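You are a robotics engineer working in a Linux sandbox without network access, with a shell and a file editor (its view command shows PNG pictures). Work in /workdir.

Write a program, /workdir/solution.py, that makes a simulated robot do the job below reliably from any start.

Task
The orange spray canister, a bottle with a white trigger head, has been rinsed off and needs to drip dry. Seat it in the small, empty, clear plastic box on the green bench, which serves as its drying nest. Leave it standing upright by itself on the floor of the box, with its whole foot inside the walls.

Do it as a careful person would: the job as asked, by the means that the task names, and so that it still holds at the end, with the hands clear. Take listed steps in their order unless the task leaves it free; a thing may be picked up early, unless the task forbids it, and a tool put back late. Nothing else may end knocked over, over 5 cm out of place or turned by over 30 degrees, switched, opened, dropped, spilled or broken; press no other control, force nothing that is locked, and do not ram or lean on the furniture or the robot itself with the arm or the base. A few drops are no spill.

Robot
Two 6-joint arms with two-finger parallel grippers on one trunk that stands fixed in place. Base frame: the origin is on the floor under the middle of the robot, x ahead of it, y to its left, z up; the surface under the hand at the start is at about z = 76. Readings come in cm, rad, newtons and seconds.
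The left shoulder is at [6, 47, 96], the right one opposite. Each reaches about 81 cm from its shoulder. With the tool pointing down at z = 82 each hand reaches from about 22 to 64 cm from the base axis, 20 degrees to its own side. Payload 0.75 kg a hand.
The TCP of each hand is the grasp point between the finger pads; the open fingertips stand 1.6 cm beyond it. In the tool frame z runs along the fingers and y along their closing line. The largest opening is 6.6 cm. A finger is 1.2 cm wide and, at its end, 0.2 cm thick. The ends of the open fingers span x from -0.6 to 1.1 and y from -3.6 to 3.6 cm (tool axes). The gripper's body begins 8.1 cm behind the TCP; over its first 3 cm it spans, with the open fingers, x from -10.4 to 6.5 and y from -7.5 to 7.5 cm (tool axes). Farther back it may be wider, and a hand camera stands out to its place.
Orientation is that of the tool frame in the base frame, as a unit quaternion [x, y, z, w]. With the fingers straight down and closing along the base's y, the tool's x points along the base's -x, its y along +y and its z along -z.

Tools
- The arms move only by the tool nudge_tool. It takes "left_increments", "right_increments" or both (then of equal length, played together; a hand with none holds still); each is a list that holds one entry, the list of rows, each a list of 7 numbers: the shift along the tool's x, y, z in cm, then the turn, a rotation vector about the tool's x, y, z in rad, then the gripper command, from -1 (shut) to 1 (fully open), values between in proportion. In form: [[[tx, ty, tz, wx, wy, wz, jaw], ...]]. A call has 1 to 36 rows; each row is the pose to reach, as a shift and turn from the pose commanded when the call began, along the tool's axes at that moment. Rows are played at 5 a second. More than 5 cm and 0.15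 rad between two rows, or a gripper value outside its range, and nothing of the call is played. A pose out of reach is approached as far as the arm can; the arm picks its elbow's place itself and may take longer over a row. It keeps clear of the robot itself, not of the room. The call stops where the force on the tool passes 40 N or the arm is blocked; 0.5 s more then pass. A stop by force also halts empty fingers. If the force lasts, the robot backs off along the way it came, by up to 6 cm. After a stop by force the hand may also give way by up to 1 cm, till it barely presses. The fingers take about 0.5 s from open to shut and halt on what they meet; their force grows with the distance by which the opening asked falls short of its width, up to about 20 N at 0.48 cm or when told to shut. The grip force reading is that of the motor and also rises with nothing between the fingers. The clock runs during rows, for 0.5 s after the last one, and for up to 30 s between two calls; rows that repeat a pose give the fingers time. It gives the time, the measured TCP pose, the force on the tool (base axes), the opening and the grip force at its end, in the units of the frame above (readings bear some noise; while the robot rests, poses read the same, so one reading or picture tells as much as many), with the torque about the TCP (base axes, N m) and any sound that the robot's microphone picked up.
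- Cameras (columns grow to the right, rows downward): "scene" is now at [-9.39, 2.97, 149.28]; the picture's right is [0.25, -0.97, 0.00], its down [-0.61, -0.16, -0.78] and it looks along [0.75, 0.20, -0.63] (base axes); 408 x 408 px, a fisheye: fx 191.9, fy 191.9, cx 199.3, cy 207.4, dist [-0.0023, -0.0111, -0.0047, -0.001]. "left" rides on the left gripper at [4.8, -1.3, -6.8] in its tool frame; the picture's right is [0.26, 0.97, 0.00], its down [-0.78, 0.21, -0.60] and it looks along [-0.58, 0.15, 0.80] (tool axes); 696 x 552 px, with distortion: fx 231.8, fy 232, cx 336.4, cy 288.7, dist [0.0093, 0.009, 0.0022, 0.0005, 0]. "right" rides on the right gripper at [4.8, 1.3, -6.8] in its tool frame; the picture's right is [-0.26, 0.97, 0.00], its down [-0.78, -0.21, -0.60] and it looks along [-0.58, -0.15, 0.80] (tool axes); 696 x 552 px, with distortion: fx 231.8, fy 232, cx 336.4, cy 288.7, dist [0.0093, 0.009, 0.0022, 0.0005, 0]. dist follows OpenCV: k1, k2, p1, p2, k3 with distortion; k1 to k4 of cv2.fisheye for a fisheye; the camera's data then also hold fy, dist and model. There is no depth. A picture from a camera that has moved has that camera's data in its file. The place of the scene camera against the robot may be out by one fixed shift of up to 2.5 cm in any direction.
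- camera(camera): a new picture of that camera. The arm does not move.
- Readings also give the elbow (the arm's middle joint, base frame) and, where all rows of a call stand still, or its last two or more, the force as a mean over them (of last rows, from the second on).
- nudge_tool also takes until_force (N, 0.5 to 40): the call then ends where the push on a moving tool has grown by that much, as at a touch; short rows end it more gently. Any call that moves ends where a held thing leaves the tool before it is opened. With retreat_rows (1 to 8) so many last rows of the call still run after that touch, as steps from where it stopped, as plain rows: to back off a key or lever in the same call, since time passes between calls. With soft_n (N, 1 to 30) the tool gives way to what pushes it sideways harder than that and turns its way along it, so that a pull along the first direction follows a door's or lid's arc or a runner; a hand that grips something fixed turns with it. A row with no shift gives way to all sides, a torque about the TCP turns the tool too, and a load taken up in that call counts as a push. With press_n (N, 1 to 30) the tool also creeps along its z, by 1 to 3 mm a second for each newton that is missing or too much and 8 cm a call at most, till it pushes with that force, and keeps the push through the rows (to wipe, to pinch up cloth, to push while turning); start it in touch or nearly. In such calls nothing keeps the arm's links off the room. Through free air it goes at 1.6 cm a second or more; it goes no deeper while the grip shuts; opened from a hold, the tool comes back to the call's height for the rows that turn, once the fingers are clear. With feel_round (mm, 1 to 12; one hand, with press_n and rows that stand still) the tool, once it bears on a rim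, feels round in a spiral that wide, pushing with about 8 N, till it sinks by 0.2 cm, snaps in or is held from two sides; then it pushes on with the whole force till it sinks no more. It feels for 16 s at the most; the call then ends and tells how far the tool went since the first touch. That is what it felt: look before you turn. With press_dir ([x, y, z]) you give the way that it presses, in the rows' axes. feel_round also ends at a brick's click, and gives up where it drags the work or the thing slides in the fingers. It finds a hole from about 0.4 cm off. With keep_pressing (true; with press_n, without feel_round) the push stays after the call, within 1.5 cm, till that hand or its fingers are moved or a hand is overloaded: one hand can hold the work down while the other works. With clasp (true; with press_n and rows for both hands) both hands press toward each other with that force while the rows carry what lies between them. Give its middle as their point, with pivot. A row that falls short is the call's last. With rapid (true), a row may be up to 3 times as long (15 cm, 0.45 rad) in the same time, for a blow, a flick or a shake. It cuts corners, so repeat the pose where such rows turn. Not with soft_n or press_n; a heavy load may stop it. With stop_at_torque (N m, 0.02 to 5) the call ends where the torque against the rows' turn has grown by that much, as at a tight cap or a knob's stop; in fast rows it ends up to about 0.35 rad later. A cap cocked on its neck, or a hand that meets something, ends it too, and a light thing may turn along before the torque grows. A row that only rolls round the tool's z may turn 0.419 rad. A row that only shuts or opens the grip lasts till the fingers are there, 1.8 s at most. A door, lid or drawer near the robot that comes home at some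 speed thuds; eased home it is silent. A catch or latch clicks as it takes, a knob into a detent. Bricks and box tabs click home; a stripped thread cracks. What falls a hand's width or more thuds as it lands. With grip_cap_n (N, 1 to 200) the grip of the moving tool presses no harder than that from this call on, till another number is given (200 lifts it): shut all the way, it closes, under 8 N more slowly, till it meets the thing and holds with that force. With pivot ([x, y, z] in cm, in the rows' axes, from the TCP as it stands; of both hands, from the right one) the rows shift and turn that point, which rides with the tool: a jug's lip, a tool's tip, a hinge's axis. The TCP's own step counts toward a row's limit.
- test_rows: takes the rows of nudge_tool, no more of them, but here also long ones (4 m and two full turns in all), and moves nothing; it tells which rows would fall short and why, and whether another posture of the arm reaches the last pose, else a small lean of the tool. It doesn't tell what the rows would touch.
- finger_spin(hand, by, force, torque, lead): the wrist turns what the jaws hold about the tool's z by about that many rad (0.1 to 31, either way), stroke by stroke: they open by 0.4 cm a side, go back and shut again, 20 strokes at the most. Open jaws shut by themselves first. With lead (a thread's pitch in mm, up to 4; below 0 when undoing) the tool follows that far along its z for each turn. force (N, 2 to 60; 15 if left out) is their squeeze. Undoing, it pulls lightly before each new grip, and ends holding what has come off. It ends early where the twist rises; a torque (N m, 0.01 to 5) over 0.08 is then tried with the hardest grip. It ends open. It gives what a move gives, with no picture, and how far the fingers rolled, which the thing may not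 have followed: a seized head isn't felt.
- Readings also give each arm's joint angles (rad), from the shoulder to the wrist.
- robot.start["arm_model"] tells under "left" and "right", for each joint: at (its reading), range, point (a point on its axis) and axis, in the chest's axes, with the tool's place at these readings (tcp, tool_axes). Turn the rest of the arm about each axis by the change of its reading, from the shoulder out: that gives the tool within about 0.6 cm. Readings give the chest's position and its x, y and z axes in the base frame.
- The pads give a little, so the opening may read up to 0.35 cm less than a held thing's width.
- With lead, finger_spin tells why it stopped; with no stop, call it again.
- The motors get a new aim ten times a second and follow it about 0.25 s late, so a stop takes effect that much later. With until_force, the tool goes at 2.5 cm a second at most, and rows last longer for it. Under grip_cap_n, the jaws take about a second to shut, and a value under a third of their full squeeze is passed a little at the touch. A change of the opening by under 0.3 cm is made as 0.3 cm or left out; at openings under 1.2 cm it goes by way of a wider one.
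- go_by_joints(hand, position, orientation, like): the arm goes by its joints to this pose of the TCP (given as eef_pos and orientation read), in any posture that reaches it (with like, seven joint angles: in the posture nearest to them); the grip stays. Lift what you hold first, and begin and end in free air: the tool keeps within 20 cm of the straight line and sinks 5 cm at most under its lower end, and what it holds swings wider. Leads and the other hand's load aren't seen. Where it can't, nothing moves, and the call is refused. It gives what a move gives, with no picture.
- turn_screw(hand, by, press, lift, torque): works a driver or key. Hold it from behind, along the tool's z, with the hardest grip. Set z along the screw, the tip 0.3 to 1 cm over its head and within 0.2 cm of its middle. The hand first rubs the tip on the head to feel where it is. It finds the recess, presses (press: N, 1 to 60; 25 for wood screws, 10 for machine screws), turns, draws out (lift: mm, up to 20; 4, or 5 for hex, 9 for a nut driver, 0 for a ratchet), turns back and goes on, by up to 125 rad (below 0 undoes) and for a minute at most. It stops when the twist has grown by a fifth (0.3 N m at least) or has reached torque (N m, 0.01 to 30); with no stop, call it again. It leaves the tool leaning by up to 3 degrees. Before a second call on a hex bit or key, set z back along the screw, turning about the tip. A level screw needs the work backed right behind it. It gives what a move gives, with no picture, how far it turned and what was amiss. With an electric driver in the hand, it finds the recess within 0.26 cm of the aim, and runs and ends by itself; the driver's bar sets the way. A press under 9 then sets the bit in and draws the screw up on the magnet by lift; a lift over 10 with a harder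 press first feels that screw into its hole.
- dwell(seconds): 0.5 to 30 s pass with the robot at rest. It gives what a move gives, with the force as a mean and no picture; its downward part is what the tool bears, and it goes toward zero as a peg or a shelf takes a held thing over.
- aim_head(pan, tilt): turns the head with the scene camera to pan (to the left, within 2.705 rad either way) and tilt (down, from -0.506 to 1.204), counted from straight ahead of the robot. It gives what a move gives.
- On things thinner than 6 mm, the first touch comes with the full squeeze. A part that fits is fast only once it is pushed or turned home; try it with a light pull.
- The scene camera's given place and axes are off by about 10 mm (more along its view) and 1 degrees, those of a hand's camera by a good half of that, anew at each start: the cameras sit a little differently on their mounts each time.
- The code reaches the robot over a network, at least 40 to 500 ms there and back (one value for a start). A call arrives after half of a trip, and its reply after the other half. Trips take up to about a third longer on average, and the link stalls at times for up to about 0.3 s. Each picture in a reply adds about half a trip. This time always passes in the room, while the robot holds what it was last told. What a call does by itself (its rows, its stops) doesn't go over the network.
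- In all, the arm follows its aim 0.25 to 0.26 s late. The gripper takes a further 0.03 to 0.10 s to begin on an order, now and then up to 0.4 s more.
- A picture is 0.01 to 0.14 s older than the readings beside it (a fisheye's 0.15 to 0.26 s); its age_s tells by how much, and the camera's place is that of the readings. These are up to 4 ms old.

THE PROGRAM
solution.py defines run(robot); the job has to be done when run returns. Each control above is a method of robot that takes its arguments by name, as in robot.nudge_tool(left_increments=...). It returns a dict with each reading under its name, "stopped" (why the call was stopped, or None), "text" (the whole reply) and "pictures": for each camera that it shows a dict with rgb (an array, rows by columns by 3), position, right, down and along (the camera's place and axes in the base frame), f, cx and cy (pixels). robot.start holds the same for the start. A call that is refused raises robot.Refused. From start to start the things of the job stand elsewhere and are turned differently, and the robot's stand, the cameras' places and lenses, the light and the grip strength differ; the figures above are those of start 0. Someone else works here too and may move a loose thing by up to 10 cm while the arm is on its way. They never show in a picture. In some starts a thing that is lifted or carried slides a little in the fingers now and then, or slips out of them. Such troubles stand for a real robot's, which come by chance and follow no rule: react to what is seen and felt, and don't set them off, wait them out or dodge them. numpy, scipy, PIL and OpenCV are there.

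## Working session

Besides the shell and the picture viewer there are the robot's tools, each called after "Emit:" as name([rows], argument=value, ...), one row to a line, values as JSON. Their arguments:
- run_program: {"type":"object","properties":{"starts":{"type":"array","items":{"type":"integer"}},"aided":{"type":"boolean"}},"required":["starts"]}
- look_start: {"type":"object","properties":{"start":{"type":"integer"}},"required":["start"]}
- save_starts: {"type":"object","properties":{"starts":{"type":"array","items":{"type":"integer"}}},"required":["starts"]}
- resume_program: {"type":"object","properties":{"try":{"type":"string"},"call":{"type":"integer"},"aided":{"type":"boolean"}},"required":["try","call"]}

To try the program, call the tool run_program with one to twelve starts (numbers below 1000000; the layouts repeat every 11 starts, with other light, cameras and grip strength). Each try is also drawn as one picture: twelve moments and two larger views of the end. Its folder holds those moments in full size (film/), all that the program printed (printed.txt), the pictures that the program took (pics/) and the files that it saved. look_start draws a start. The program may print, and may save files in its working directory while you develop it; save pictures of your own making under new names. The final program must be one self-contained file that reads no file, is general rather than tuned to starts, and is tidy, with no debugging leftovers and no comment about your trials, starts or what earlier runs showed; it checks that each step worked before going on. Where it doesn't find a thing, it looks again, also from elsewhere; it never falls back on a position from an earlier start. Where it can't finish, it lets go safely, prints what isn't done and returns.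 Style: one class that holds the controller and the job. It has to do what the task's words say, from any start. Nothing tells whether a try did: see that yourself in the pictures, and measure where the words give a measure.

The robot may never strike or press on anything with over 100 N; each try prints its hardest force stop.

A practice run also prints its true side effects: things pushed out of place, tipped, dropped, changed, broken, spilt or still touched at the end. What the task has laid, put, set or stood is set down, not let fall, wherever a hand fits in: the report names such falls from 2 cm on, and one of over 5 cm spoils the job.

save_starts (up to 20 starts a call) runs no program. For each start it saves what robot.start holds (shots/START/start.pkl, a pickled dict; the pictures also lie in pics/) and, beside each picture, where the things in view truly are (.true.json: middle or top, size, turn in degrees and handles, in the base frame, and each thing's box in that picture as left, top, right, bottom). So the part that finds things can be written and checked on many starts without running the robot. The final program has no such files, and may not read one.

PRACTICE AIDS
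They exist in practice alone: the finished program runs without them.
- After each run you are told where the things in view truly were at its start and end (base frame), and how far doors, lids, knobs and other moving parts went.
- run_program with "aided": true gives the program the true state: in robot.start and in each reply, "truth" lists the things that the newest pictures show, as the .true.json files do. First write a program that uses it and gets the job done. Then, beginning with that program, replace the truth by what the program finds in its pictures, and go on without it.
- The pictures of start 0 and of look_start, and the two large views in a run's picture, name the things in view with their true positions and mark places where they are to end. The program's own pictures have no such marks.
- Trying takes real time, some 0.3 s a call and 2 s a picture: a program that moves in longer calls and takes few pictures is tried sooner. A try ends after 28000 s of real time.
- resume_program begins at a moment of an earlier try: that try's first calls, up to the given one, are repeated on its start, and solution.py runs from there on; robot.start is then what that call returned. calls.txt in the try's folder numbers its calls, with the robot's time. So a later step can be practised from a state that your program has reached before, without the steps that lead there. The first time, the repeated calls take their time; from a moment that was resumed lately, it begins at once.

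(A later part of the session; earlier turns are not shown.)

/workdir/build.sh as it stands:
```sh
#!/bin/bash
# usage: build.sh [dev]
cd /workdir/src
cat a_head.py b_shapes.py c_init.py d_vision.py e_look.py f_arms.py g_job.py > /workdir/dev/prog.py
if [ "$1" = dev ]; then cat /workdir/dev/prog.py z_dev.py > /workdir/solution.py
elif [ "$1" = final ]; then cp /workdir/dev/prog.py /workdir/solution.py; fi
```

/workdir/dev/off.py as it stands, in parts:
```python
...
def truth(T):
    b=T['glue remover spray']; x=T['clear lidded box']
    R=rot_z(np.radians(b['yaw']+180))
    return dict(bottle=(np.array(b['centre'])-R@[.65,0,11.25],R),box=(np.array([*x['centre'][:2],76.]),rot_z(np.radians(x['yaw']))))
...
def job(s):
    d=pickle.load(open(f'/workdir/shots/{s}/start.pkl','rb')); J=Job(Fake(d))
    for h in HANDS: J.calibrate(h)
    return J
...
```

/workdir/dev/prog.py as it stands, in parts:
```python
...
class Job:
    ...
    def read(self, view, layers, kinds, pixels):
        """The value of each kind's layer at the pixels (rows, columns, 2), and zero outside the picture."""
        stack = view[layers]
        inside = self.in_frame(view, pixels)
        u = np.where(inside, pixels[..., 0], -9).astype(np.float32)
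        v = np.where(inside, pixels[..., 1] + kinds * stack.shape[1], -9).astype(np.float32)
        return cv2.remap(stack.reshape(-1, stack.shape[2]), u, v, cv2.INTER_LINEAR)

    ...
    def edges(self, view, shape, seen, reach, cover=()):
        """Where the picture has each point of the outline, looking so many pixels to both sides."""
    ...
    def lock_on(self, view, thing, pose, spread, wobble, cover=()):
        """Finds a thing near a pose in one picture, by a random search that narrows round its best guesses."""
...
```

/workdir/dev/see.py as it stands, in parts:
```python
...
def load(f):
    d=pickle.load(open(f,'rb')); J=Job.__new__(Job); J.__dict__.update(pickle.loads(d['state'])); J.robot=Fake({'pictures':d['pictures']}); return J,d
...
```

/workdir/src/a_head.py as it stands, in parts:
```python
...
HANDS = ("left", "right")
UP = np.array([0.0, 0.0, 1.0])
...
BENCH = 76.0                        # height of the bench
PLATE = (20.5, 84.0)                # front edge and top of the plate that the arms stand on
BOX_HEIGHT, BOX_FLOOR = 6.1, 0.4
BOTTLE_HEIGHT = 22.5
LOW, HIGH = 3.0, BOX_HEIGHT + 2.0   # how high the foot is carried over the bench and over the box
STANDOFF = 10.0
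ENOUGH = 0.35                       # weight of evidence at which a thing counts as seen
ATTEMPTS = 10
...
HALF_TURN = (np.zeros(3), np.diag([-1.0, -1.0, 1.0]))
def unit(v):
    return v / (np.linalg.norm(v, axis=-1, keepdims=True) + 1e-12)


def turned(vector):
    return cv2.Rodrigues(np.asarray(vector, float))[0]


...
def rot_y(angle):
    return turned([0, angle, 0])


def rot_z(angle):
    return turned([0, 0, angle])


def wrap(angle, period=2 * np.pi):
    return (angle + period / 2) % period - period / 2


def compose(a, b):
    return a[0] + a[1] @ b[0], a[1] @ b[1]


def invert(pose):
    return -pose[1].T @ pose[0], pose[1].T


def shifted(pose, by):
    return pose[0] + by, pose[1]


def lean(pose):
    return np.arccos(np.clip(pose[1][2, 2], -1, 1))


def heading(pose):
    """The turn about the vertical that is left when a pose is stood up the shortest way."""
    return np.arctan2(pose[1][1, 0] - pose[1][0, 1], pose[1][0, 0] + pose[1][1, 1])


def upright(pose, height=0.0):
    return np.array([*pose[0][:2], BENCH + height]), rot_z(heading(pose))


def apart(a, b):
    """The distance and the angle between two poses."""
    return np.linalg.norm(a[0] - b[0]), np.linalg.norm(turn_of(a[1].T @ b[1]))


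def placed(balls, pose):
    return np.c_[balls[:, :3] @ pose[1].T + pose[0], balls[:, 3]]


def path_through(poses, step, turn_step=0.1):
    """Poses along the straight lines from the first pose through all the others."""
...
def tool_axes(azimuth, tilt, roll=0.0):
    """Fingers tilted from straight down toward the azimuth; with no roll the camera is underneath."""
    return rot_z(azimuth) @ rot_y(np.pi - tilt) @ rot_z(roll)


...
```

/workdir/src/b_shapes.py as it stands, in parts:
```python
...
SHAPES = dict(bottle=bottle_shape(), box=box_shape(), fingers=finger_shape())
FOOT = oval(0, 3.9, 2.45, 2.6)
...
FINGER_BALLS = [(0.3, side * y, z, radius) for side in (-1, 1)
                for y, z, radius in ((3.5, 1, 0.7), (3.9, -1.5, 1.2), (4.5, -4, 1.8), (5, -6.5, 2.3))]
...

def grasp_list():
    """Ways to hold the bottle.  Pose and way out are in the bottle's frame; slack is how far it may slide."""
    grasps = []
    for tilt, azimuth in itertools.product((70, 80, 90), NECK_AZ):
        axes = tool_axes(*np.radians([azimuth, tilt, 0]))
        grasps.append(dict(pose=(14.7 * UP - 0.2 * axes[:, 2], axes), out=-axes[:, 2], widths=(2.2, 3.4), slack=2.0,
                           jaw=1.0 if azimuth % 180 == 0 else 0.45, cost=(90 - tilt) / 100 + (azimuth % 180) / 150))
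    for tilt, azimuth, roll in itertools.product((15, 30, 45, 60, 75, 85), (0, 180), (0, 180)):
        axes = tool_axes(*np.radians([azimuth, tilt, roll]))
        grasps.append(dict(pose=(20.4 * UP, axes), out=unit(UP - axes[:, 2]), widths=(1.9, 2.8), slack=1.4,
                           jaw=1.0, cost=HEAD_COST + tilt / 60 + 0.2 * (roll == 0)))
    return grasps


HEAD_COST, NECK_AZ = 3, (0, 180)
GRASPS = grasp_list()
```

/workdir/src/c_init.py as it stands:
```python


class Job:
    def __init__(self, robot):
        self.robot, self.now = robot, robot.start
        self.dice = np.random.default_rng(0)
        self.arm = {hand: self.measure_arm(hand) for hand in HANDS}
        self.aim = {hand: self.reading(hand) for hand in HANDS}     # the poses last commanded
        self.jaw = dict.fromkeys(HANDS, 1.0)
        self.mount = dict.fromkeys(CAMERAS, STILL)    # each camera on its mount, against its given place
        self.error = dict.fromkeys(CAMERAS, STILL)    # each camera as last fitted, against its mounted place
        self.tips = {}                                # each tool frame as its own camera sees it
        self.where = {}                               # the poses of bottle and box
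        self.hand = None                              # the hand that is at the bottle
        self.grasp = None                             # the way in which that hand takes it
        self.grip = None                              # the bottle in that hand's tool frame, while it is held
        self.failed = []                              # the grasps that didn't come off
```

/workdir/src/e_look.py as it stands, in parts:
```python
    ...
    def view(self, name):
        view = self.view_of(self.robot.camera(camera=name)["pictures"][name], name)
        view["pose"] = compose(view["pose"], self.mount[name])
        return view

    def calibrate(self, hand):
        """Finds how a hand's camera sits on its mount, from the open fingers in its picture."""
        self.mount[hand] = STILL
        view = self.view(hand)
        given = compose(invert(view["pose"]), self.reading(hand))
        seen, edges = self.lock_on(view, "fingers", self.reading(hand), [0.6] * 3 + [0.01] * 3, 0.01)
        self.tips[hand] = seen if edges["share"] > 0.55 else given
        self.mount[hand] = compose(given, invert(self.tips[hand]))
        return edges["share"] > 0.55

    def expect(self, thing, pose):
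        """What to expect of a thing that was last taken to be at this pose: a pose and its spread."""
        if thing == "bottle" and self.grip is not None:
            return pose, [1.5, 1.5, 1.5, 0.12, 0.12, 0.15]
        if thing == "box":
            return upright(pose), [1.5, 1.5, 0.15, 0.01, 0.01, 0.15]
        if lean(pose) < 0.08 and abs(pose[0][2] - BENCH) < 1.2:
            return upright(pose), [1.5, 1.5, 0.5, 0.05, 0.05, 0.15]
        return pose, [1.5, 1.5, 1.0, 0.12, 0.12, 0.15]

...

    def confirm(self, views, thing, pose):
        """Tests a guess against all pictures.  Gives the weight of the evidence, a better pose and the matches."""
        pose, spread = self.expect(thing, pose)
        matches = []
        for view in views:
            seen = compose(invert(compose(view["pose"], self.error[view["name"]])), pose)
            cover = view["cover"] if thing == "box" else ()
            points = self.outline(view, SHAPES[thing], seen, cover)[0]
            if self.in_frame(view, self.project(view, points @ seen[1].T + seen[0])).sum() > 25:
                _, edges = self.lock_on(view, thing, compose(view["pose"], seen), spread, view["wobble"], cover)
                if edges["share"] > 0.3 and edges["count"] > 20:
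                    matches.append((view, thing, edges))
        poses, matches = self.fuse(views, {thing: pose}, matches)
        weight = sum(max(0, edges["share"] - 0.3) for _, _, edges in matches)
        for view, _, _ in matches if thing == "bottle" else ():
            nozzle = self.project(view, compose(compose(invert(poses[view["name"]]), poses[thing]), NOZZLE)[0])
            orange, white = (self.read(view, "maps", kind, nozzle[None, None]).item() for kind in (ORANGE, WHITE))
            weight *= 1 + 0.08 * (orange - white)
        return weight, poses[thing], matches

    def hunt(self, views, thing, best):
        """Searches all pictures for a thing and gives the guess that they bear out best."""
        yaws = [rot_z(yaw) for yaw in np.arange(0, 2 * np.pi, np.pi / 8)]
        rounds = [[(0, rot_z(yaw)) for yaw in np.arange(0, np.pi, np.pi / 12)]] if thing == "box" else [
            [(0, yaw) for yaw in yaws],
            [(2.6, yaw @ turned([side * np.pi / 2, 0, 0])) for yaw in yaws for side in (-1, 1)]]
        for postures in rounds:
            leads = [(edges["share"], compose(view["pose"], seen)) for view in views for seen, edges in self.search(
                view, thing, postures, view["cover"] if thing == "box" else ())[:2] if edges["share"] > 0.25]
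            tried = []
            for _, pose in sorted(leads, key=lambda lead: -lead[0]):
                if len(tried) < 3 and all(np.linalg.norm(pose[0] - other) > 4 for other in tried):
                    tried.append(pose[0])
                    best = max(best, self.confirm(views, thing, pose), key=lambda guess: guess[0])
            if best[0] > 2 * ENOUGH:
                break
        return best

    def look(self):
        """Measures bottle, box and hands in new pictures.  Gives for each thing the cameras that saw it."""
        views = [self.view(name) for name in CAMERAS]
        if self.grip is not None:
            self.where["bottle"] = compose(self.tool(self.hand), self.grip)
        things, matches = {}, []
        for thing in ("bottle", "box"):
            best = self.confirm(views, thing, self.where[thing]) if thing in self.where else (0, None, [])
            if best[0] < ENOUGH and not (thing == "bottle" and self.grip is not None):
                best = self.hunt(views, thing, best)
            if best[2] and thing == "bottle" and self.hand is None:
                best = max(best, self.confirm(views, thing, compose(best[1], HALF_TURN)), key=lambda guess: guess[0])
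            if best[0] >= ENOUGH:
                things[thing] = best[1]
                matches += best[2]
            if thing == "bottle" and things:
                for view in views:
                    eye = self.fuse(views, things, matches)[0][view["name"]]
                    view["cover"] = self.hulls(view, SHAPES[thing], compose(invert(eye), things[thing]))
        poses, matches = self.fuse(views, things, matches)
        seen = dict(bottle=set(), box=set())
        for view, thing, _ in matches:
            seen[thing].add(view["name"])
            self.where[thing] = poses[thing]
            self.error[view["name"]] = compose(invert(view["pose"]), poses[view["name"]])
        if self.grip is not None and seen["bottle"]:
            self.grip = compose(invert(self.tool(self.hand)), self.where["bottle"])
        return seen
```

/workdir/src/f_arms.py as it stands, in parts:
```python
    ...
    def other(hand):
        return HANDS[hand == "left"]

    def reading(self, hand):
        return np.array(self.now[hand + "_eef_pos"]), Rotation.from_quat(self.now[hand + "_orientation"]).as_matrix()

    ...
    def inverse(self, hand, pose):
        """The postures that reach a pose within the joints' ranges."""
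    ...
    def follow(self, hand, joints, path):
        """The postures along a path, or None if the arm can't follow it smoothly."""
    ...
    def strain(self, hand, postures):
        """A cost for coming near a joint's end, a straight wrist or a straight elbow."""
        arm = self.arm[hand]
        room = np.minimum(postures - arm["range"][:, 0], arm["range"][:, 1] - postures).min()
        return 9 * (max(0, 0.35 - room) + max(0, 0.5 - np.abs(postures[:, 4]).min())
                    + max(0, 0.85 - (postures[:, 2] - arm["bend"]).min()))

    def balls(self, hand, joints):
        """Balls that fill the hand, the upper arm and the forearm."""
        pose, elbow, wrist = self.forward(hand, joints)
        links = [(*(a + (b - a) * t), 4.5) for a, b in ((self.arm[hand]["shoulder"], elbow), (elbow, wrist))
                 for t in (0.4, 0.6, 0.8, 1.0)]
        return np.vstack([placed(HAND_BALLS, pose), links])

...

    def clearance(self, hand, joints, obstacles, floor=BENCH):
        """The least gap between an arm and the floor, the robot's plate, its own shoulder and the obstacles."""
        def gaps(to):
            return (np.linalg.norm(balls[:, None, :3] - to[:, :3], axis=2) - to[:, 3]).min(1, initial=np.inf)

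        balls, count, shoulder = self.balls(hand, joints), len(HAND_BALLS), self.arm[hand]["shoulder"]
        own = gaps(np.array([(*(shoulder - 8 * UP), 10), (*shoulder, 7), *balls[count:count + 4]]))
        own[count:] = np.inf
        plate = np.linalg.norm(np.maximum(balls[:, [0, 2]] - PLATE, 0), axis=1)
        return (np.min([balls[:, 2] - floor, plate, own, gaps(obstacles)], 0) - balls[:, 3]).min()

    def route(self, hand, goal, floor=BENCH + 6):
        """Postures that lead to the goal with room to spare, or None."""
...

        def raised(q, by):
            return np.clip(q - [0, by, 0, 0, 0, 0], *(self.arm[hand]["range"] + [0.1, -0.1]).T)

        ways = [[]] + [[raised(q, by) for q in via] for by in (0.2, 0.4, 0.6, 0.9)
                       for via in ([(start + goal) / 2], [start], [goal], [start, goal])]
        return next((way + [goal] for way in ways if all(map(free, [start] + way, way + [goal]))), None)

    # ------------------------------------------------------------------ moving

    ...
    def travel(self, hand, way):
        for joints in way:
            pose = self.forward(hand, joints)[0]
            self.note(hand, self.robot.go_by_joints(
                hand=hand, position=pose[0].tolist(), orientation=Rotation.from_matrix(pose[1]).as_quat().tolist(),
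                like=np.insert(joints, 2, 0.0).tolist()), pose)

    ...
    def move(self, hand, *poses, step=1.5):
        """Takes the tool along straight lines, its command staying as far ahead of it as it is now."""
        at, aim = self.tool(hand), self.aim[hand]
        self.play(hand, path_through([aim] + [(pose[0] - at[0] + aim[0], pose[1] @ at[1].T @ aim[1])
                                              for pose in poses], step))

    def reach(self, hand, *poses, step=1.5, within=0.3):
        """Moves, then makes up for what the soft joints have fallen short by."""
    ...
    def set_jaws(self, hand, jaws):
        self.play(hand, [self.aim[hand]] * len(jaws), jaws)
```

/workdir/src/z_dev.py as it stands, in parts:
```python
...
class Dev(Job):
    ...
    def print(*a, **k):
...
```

View /workdir/start0/pics/000_scene.png

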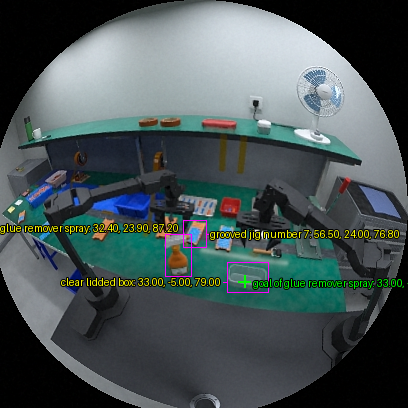

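```bash
cd /workdir/src; python3 - <<'E'
import re
def sub(f,a,b,n=1):
    s=open(f).read(); assert s.count(a)>=1,(f,a); open(f,'w').write(s.replace(a,b) if n==0 else s.replace(a,b,n))
s=open('b_shapes.py').read()
s=s[:s.index('\n\n\ndef grasp_list')].rstrip('\n')+'''


def grasp_list():
    """Ways to hold the bottle, with the tool's pose and its way out in the bottle's frame.

    Fingers round the neck have the collar to bear on; on the head they hold by friction alone, which is
    a risk where the bottle is lifted high.  From the side they must fit in between neck and trigger.
    """
    grasps = []
    for tilt, azimuth in itertools.product((70, 80, 90), (0, 180, 90, 270)):
        axes, side = tool_axes(*np.radians([azimuth, tilt, 0])), azimuth % 180 > 0
        grasps.append(dict(pose=(14.7 * UP - 0.2 * axes[:, 2], axes), out=-axes[:, 2], widths=(2.2, 3.4),
                           jaw=0.45 if side else 1.0, cost=(90 - tilt) / 100 + 3 * side, risk=0))
    for tilt, azimuth, roll in itertools.product((15, 30, 45, 60, 75, 85), (0, 180), (0, 180)):
        axes = tool_axes(*np.radians([azimuth, tilt, roll]))
        grasps.append(dict(pose=(20.4 * UP, axes), out=unit(UP - axes[:, 2]), widths=(1.9, 2.8),
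                           jaw=1.0, cost=tilt / 60 + 0.2 * (roll == 0), risk=2))
    return grasps


GRASPS = grasp_list()
'''
open('b_shapes.py','w').write(s)

sub('a_head.py','STANDOFF = 10.0\n','''STANDOFF, RISE = 10.0, 7.0          # how far from the grasp a hand comes in, and from how far above that
STANDING, FALLEN = 0.09, 0.35       # the lean up to which the bottle may be let go, and from which it has fallen
''')
sub('c_init.py','''        self.failed = []  ''','''        self.stood = False                            # whether the bottle was last set down, rather than lost
        self.failed = []  ''')
sub('c_init.py','''        self.where = {} ''','''        self.calibrated = set()                       # the hands whose camera has found the fingers
        self.where = {} ''')

# looking
sub('e_look.py','''        return edges["share"] > 0.55
''','''        if edges["share"] > 0.55:
            self.calibrated.add(hand)
''')
sub('e_look.py','''    def confirm(self, views, thing, pose):''','''    def confirm(self, views, thing, pose, doubt=1.0):''')
sub('e_look.py','''                _, edges = self.lock_on(view, thing, compose(view["pose"], seen), spread, view["wobble"], cover)''',
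'''                _, edges = self.lock_on(view, thing, compose(view["pose"], seen), np.multiply(spread, doubt),
                                        view["wobble"], cover)''')
sub('e_look.py','''            [(2.6, yaw @ turned([side * np.pi / 2, 0, 0])) for yaw in yaws for side in (-1, 1)]]''',
'''            [(2.6, yaw @ turned([side * np.pi / 2, 0, 0])) for yaw in yaws for side in (-1, 1)],
            [(height, yaw @ turned(side * np.array(tip))) for yaw in yaws for side in (-1, 1)
             for height, tip in ((4.2, (0, 1.3, 0)), (2.6, (1.15, 0, 0)))]]''')
sub('e_look.py','''            if best[0] < ENOUGH and not (thing == "bottle" and self.grip is not None):
                best = self.hunt(views, thing, best)
''','''            if thing == "bottle" and self.grip is not None:
                if best[0] < 2 * ENOUGH:
                    best = max(best, self.confirm(views, thing, self.where[thing], 2.5), key=lambda guess: guess[0])
            elif best[0] < (2 * ENOUGH if thing == "bottle" and self.hand is None else ENOUGH):
                best = self.hunt(views, thing, best)
''')

# arms
sub('f_arms.py','''    def clearance(self, hand, joints, obstacles, floor=BENCH):''','''    def clearance(self, hand, joints, obstacles, floor=BENCH, fingers=True):''')
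sub('f_arms.py','''        return (np.min([balls[:, 2] - floor, plate, own, gaps(obstacles)], 0) - balls[:, 3]).min()''',
'''        gap = np.min([balls[:, 2] - floor, plate, own, gaps(obstacles)], 0) - balls[:, 3]
        return gap[0 if fingers else len(FINGER_BALLS):].min()''')
sub('f_arms.py','''        def raised(q, by):
            return np.clip(q - [0, by, 0, 0, 0, 0], *(self.arm[hand]["range"] + [0.1, -0.1]).T)

        ways = [[]] + [[raised(q, by) for q in via] for by in (0.2, 0.4, 0.6, 0.9)
                       for via in ([(start + goal) / 2], [start], [goal], [start, goal])]
''','''        def raised(q, by):
            return np.clip(q - [0, by, 0, 0, 0, 0], *(self.arm[hand]["range"] + [0.1, -0.1]).T)

        middle = (start + goal) / 2
        ways = [[]] + [[raised(q, by) for q in via] for by in (0.2, 0.4, 0.6, 0.9)
                       for via in ([middle], [start], [goal], [start, goal])]
        ways += [[raised(middle + self.dice.normal(size=6) * spread, 0.3)] for spread in np.linspace(0.2, 0.6, 60)]
''')
E
cat > g_job.py <<'E'

    # ------------------------------------------------------------------ planning

    def seats(self):
        """The two ways in which the bottle can stand in the middle of the box."""
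        seat = upright(self.where["box"], BOX_FLOOR)
        return [seat, compose(seat, HALF_TURN)]

    def seat_for(self, pose):
        return min(self.seats(), key=lambda seat: abs(wrap(heading(seat) - heading(pose))))

    def gap_to_box(self, pose):
        """The gap, seen from above, between the box and the bottle's body at this pose."""
        middle = compose(invert(self.where["box"]), pose)[0][:2]
        return np.linalg.norm(np.maximum(np.abs(middle) - (6.1, 2.5), 0)) - 2 - 4.1

    def over_box(self, pose, by=(3.5, 1.7)):
        return np.all(np.abs(compose(invert(self.where["box"]), pose)[0][:2]) < by)

    def foot_height(self, pose=None):
        position, axes = self.where["bottle"] if pose is None else pose
        return (FOOT @ axes[2]).min() + position[2] - BENCH

    def free_spot(self, pose):
        """The nearest place on the bench where the bottle can stand clear of the box and the robot's plate."""
        x, y = max(pose[0][0], PLATE[0] + 6), pose[0][1]
        spots = ((np.array([x, y + by, BENCH]), upright(pose)[1]) for by in sorted(range(-30, 31), key=abs))
        return next(spot for spot in spots if self.gap_to_box(spot) > 1)

    def raising_path(self, start, goal):
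        """Poses of a fallen bottle as it is stood up about its foot, and turned like the goal where it is free to."""
        if lean(start) < FALLEN:
            return []
        height = self.foot_height(start)
        if self.over_box(start, (7.5, 3.5)):
            end = goal = self.seat_for(start)
        else:
            end = max((shifted(start, start[1][:, 2] * way) for way in (2, -2)), key=self.gap_to_box)
        turn = wrap(heading(goal) - heading(start))
        line = path_through([start, (end[0], upright(start)[1])], 2.0, 0.08)
        line = [(position, rot_z(turn * (i + 1) / len(line)) @ axes) for i, (position, axes) in enumerate(line)]
        return [shifted(pose, UP * (height - self.foot_height(pose))) for pose in line]

    def carry_path(self, start, goal):
        """Poses of the bottle on its way to above the goal: low over the bench, high where the box is near."""
        line = [upright(start)] + path_through([upright(start), upright(goal)], 2.0, 0.2)
        if self.over_box(start) and self.over_box(goal) and apart(line[0], line[-1])[1] < 0.5:
            return [upright(start, LOW)]
        heights = [HIGH if self.gap_to_box(pose) < 3.5 else LOW for pose in line]
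        path = [upright(start, heights[0])]
        for a, b, from_height, to_height in zip(line, line[1:], heights, heights[1:]):
            if from_height != to_height:
                path.append(upright(a if to_height > from_height else b, HIGH))
            path.append(upright(b, to_height))
        return path

    def plan(self, start, goals):
        """The easiest way for one hand to take the bottle from the start to one of the goals, or None."""
        box, plans = self.obstacles("box"), []
        for goal in goals:
            turn = abs(wrap(heading(goal) - heading(start)))
            if turn > 2.9:
                continue
            course = [start] + self.raising_path(start, goal)
            course = path_through(course + self.carry_path(course[-1], goal) + [goal], 2.5, 0.2)
            high = max(pose[0][2] for pose in course) > BENCH + BOX_HEIGHT
            for hand, (number, grasp) in itertools.product(HANDS, enumerate(GRASPS)):
                held, off = grasp["pose"], shifted(grasp["pose"], grasp["out"] * STANDOFF)
                above = shifted(compose(start, off), RISE * UP)
                for joints in self.inverse(hand, above):
                    postures = self.follow(hand, joints, itertools.chain(
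                        path_through([above, compose(start, off), compose(start, held)], 2.5),
                        (compose(pose, held) for pose in course),
                        (compose(goal, pose) for pose in path_through([held, off], 2.5))))
                    if postures is not None:
                        crossed = (start[0][1] > goal[0][1] + 5) and hand == "right"
                        cost = (grasp["cost"] + grasp["risk"] * high + self.strain(hand, postures) + turn / 4
                                + crossed + self.failed.count((hand, number)))
                        plans.append(dict(grasp, cost=cost, hand=hand, number=number, postures=postures,
                                          start=start, goal=goal, course=course))
        return next((plan for plan in sorted(plans, key=lambda plan: plan["cost"])
                     if all(self.clearance(plan["hand"], q, box, fingers=False) > 1.5 for q in plan["postures"][::2])),
                    None)

    def choose(self):
        """A plan that ends in the box, or at a spot on the bench from which there is a much better one."""
        start = self.where["bottle"]
        direct = self.plan(start, self.seats())
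        options = [(direct["cost"], direct)] if direct else []
        if not direct or direct["cost"] > 1.8:
            spots = [self.free_spot(start)] + [shifted(upright(self.where["box"]), [0, y, 0]) for y in (19, -19)]
            for spot, yaw in itertools.product(spots, np.arange(8) * np.pi / 4):
                stop = spot[0], rot_z(yaw)
                first = self.gap_to_box(stop) > 1 and self.plan(start, [stop])
                onward = first and self.plan(stop, self.seats())
                if first:
                    options.append((first["cost"] + (onward["cost"] + 1 if onward else 20), first))
        if not options:
            raise RuntimeError("no hand can take the bottle")
        return min(options, key=lambda option: option[0])[1]

    def watch(self, hand, target, keep_out, floor=BENCH + 6):
        """Takes a hand to where its camera sees the target from the side, clear of the balls to keep out of."""
        obstacles = np.vstack([self.obstacles("bottle", "box"), keep_out])
        toward = -np.pi / 2 if hand == "left" else np.pi / 2
        stands = itertools.product((0, 0.25, -0.25, 0.55, -0.55, 0.9, -0.9), (0.55, 0.75, 1.0), (30, 27, 34, 40))
        for swing, dip, distance in sorted(stands, key=lambda s: abs(s[0]) + s[1] + abs(s[2] - 30) / 15):
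            for roll in (toward, -toward):
                sight = tool_axes(toward + swing, np.pi / 2 - dip, roll)
                axes = sight @ rot_y(0.14)
                pose = target - sight[:, 2] * distance - axes @ invert(self.tips[hand])[0], axes
                for joints in sorted(self.inverse(hand, pose), key=lambda q: np.abs(q - self.joints(hand)).sum()):
                    way = self.clearance(hand, joints, obstacles, floor) > 3.5 and self.route(hand, joints, floor)
                    if way:
                        self.travel(hand, way)
                        return True
        return False

    # ------------------------------------------------------------------ the job

    def find(self):
        """Looks for bottle and box, from other places too if they aren't seen."""
        over_all = BENCH + BOTTLE_HEIGHT
        for hand, y in (("right", 0), ("left", 20), ("right", -25), ("left", -5), ("left", 40), ("right", 20)):
            if all(self.look().values()):
                return
            self.move(hand, shifted(self.tool(hand), UP * max(0, over_all + 8 - self.tool(hand)[0][2])))
            self.watch(hand, np.array([36, y, BENCH + 12]), np.zeros((0, 4)), over_all)
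        if not all(self.look().values()):
            raise RuntimeError("bottle and box aren't both to be seen")

    def seated(self):
        """Whether the bottle stands upright on the floor of the box, with its whole foot inside the walls."""
        inside = compose(invert(self.where["box"]), self.where["bottle"])
        foot = FOOT @ inside[1].T + inside[0]
        return lean(inside) < 0.07 and abs(inside[0][2] - BOX_FLOOR) < 0.7 and np.all(np.abs(foot[:, :2]) < (7.4, 3.9))

    def pick(self, plan):
        """Brings the open fingers round the bottle, looking on the way, and shuts them."""
        hand, grasp, out = plan["hand"], plan["pose"], plan["out"]
        way = self.route(hand, plan["postures"][0])
        if not way:
            raise RuntimeError(f"the {hand} hand has no free way to the bottle")
        self.travel(hand, way)
        if hand not in self.calibrated and self.jaw[hand] == 1:
            self.calibrate(hand)
        if plan["jaw"] != self.jaw[hand]:
            self.set_jaws(hand, [plan["jaw"]] * 2)
        before = plan["start"]
        for back in (STANDOFF, 4, 0, 0, 0, None):
            seen = self.look()["bottle"]
            distance, angle = apart(before, self.where["bottle"])
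            if not seen or distance > 3 or angle > 0.3:
                raise RuntimeError("the bottle isn't where it was")
            before = self.where["bottle"]
            miss = compose(invert(before), self.tool(hand))
            if np.all(np.abs(miss[0] - grasp[0]) < (0.5, 0.3, 0.35)) and apart(miss, grasp)[1] < 0.08:
                break
            if back is None:
                raise RuntimeError("the fingers don't settle round the bottle")
            if back < STANDOFF:
                self.hand, self.grasp = hand, dict(plan)
            self.reach(hand, compose(before, shifted(grasp, out * back)), within=0.25 + 0.08 * back)
        self.set_jaws(hand, [0.4, 0.1, -0.2, -0.6, -1, -1, -1])
        if not plan["widths"][0] < self.now[hand + "_gripper_width"] < plan["widths"][1]:
            raise RuntimeError("the fingers haven't shut on the right part of the bottle")
        self.grip, self.stood = compose(invert(self.tool(hand)), before), False

    def holding(self):
        if self.grip is not None and self.now[self.hand + "_gripper_width"] < 1.0:
            self.grip = None
        return self.grip is not None

    def inspect(self):
        """Measures the held bottle against the box."""
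        for _ in range(2):
            if not self.holding():
                raise RuntimeError("the bottle has slipped out")
            if all(self.look().values()):
                return
            self.set_jaws(self.hand, [-1])
        raise RuntimeError("the held bottle and the box aren't both to be seen")

    def check_grip(self):
        """Refuses to carry on with a bottle that has slid to its very top or to the fingertips."""
        tool = invert(self.grip)
        if tool[0][2] > BOTTLE_HEIGHT - 0.8 or -tool[0][:2] @ tool[1][:2, 2] > 1.4:
            raise RuntimeError("the bottle has slid in the fingers")

    def steer(self, *poses, step=1.5, within=0.4):
        """Takes the held bottle through the poses and measures it again."""
        tools = [compose(pose, invert(self.grip)) for pose in poses]
        if self.follow(self.hand, self.joints(self.hand), path_through([self.tool(self.hand)] + tools, 2.0)) is None:
            raise RuntimeError("the arm can't take the bottle there")
        self.reach(self.hand, *tools, step=step, within=within)
        self.inspect()

    def align(self, height):
        """Brings the held bottle upright over the middle of the box, its foot at the height."""
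        for _ in range(6):
            bottle = self.where["bottle"]
            seat = self.seat_for(bottle)
            off = compose(invert(seat), bottle)
            in_line = self.over_box(bottle, (1.2, 0.4)) and abs(heading(off)) < 0.08 and lean(off) < 0.05
            if in_line and abs(self.foot_height() - height) < 1.2:
                return
            if height > BOX_HEIGHT and self.foot_height() < BOX_HEIGHT + 0.8:
                self.steer(shifted(bottle, UP * (height - self.foot_height())))
            elif height < BOX_HEIGHT and not self.over_box(bottle):
                raise RuntimeError("the bottle isn't over the box")
            else:
                self.steer(upright(seat, height), step=1.5 if height > BOX_HEIGHT else 0.8)
        raise RuntimeError("the bottle doesn't come in line with the box")

    def set_down(self, floor):
        """Lowers the held bottle until its foot bears on the floor, and lets go once it stands upright."""
        for _ in range(6):
            if lean(self.where["bottle"]) > STANDING:
                self.steer(upright(self.where["bottle"], max(floor + 0.5, self.foot_height())), step=0.8)
            self.move(self.hand, shifted(self.tool(self.hand), -UP * (self.foot_height() - floor + 0.7)), step=0.6)
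            self.inspect()
            if self.foot_height() - floor < 0.35 and lean(self.where["bottle"]) < STANDING:
                self.stood = True
                return self.let_go()
        raise RuntimeError("the bottle doesn't come to stand")

    def let_go(self):
        """Opens the hand that is at the bottle and takes it away the way it came."""
        hand, grasp, self.grip = self.hand, self.grasp, None
        if self.jaw[hand] < grasp["jaw"]:
            self.set_jaws(hand, np.minimum([-0.25, -0.1, 0.1, 0.4, 0.7, 1, 1], grasp["jaw"]))
        self.hand, tool = None, self.tool(hand)
        clear = shifted(tool, tool[1] @ grasp["pose"][1].T @ grasp["out"] * (STANDOFF - 1))
        self.move(hand, clear, shifted(clear, RISE * UP))

    def transfer(self, plan):
        """Carries the bottle to the plan's goal and stands it there."""
        keep_out = [self.balls(plan["hand"], q) for q in plan["postures"][::3]]
        keep_out += [placed(SHAPES["bottle"]["balls"], pose) for pose in plan["course"][::3]]
        into_box = self.over_box(plan["goal"])
        self.watch(self.other(plan["hand"]), upright(plan["goal"], 7)[0], np.vstack(keep_out))
        self.failed.append((plan["hand"], plan["number"]))
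        self.pick(plan)
        raising = self.raising_path(self.where["bottle"], plan["goal"])
        for first in range(0, len(raising), 7):
            self.steer(*raising[first:first + 7], step=1.0, within=1.0)
        self.steer(self.carry_path(self.where["bottle"], plan["goal"])[0], step=1.0, within=1.0)
        self.check_grip()
        path = self.carry_path(self.where["bottle"], self.seat_for(plan["goal"]) if into_box else plan["goal"])
        rise = [i for i, pose in enumerate(path) if pose[0][2] > BENCH + BOX_HEIGHT]
        if not into_box:
            self.steer(*path)
        elif rise:
            if self.foot_height() < BOX_HEIGHT:
                self.steer(*path[:rise[0] + 1], within=0.8)
                self.check_grip()
            self.align(HIGH)
        if into_box:
            self.align(BOX_HEIGHT - 2.5)
        self.set_down(BOX_FLOOR if into_box else 0)
        self.failed.pop()

    def recover(self):
        """After a setback: stands a held bottle down at the nearest safe place and takes the hand away."""
        if not self.holding():
            return self.hand and self.let_go()
        self.inspect()
        bottle, height = self.where["bottle"], self.foot_height()
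        if height < 0.4 and not STANDING < lean(bottle) < 1.2:
            return self.let_go()
        if self.over_box(bottle):
            if height > BOX_HEIGHT - 1:
                self.align(HIGH)
            return self.set_down(BOX_FLOOR)
        spot = self.free_spot(bottle)
        if apart(spot, upright(bottle))[0] > 1:
            self.steer(upright(spot, max(height, LOW)))
        self.set_down(0)

    def give_up(self):
        """Lowers a bottle that is still held until it bears on something, and takes the hand away."""
        if self.holding():
            down = self.aim[self.hand][1].T @ -UP
            rows = [[*(down * by).tolist(), 0, 0, 0, -1] for by in np.linspace(0, self.foot_height() + 1, 20)]
            self.now = self.robot.nudge_tool(**{self.hand + "_increments": [rows]}, until_force=25)
            self.aim[self.hand] = self.reading(self.hand)
        if self.hand:
            self.let_go()

    def run(self):
        self.now = self.robot.aim_head(pan=0.2, tilt=0.95)
        for hand in HANDS:
            self.calibrate(hand)
        for left in range(ATTEMPTS, -1, -1):
            try:
                self.recover()
                self.find()
                if self.seated() and (self.stood or left < ATTEMPTS // 2):
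                    print("The bottle stands upright in the box.")
                    return
                if left:
                    self.transfer(self.choose())
            except (RuntimeError, self.robot.Refused) as setback:
                print("Setback:", setback)
        print("Not done: the bottle isn't seated in the box.")
        try:
            self.give_up()
        except (RuntimeError, self.robot.Refused) as setback:
            print("Not done: the hand isn't clear;", setback)


def run(robot):
    Job(robot).run()
E
../build.sh dev; cd ../dev; cat > t6.py <<'E'
from off import *
def desc(J,p):
    z=p['pose'][1][:,2]
    return f"| {p['hand'][0]} c{p['cost']:.1f} s{J.strain(p['hand'],p['postures']):.1f} {'H' if p['pose'][0][2]>18 else 'N'} t{np.degrees(np.arccos(-z[2])):.0f} az{np.degrees(np.arctan2(z[1],z[0])):.0f} turn{np.degrees(wrap(heading(p['goal'])-heading(p['start']))):.0f} to{p['goal'][0][:2].round()} cl{min(J.clearance(p['hand'],q,J.obstacles('box')) for q in p['postures']):.1f} "
if __name__=='__main__':
 for s in range(11):
  J=job(s)
  J.where=truth({t['name']:t for t in json.load(open(f'../shots/{s}/pics/000_scene.true.json'))['things']})
  out=f'{s} '; t=time.time()
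  for k in range(2):
    p=J.choose(); out+=desc(J,p)
    if k==0: w=J.route(p['hand'],p['postures'][0]); out+=f"R{len(w) if w else '-'} {time.time()-t:.1f}s"
    if J.over_box(p['goal']): break
    J.where['bottle']=p['goal']
  print(out)
E
python3 t6.py
```

```text
0 | l c1.1 s0.8 N t70 az0 turn-26 to[33. -5.] cl2.7 R2 0.1s
1 | l c0.3 s0.0 N t80 az0 turn-54 to[ 38. -10.] cl3.4 R2 0.1s
2 | l c1.4 s0.9 N t70 az180 turn52 to[33.  0.] cl5.0 R1 0.1s
3 | r c1.9 s0.7 N t80 az0 turn26 to[ 43. -15.] cl3.4 R2 3.6s
4 | l c0.7 s0.0 H t15 az0 turn-50 to[39. 26.] cl17.9 R2 2.8s| l c0.1 s0.0 N t80 az0 turn0 to[33.  0.] cl3.4 
5 | l c0.1 s0.0 N t80 az0 turn-5 to[33.  0.] cl2.0 R1 0.1s
6 | l c0.2 s0.0 N t70 az180 turn0 to[33. -5.] cl5.0 R3 0.2s
7 | l c1.6 s1.1 N t70 az180 turn-67 to[33. -5.] cl2.7 R2 0.1s
8 | l c0.5 s0.0 H t15 az180 turn42 to[33. 19.] cl12.8 R2 2.7s| l c0.1 s0.0 N t80 az0 turn0 to[33.  0.] cl3.4 
9 | l c1.0 s0.5 N t80 az180 turn-96 to[33. -5.] cl2.1 R3 0.1s
10 | l c0.7 s0.0 H t15 az0 turn-55 to[36. 28.] cl15.9 R1 2.5s| l c0.1 s0.0 N t80 az0 turn0 to[33.  0.] cl3.4 
```

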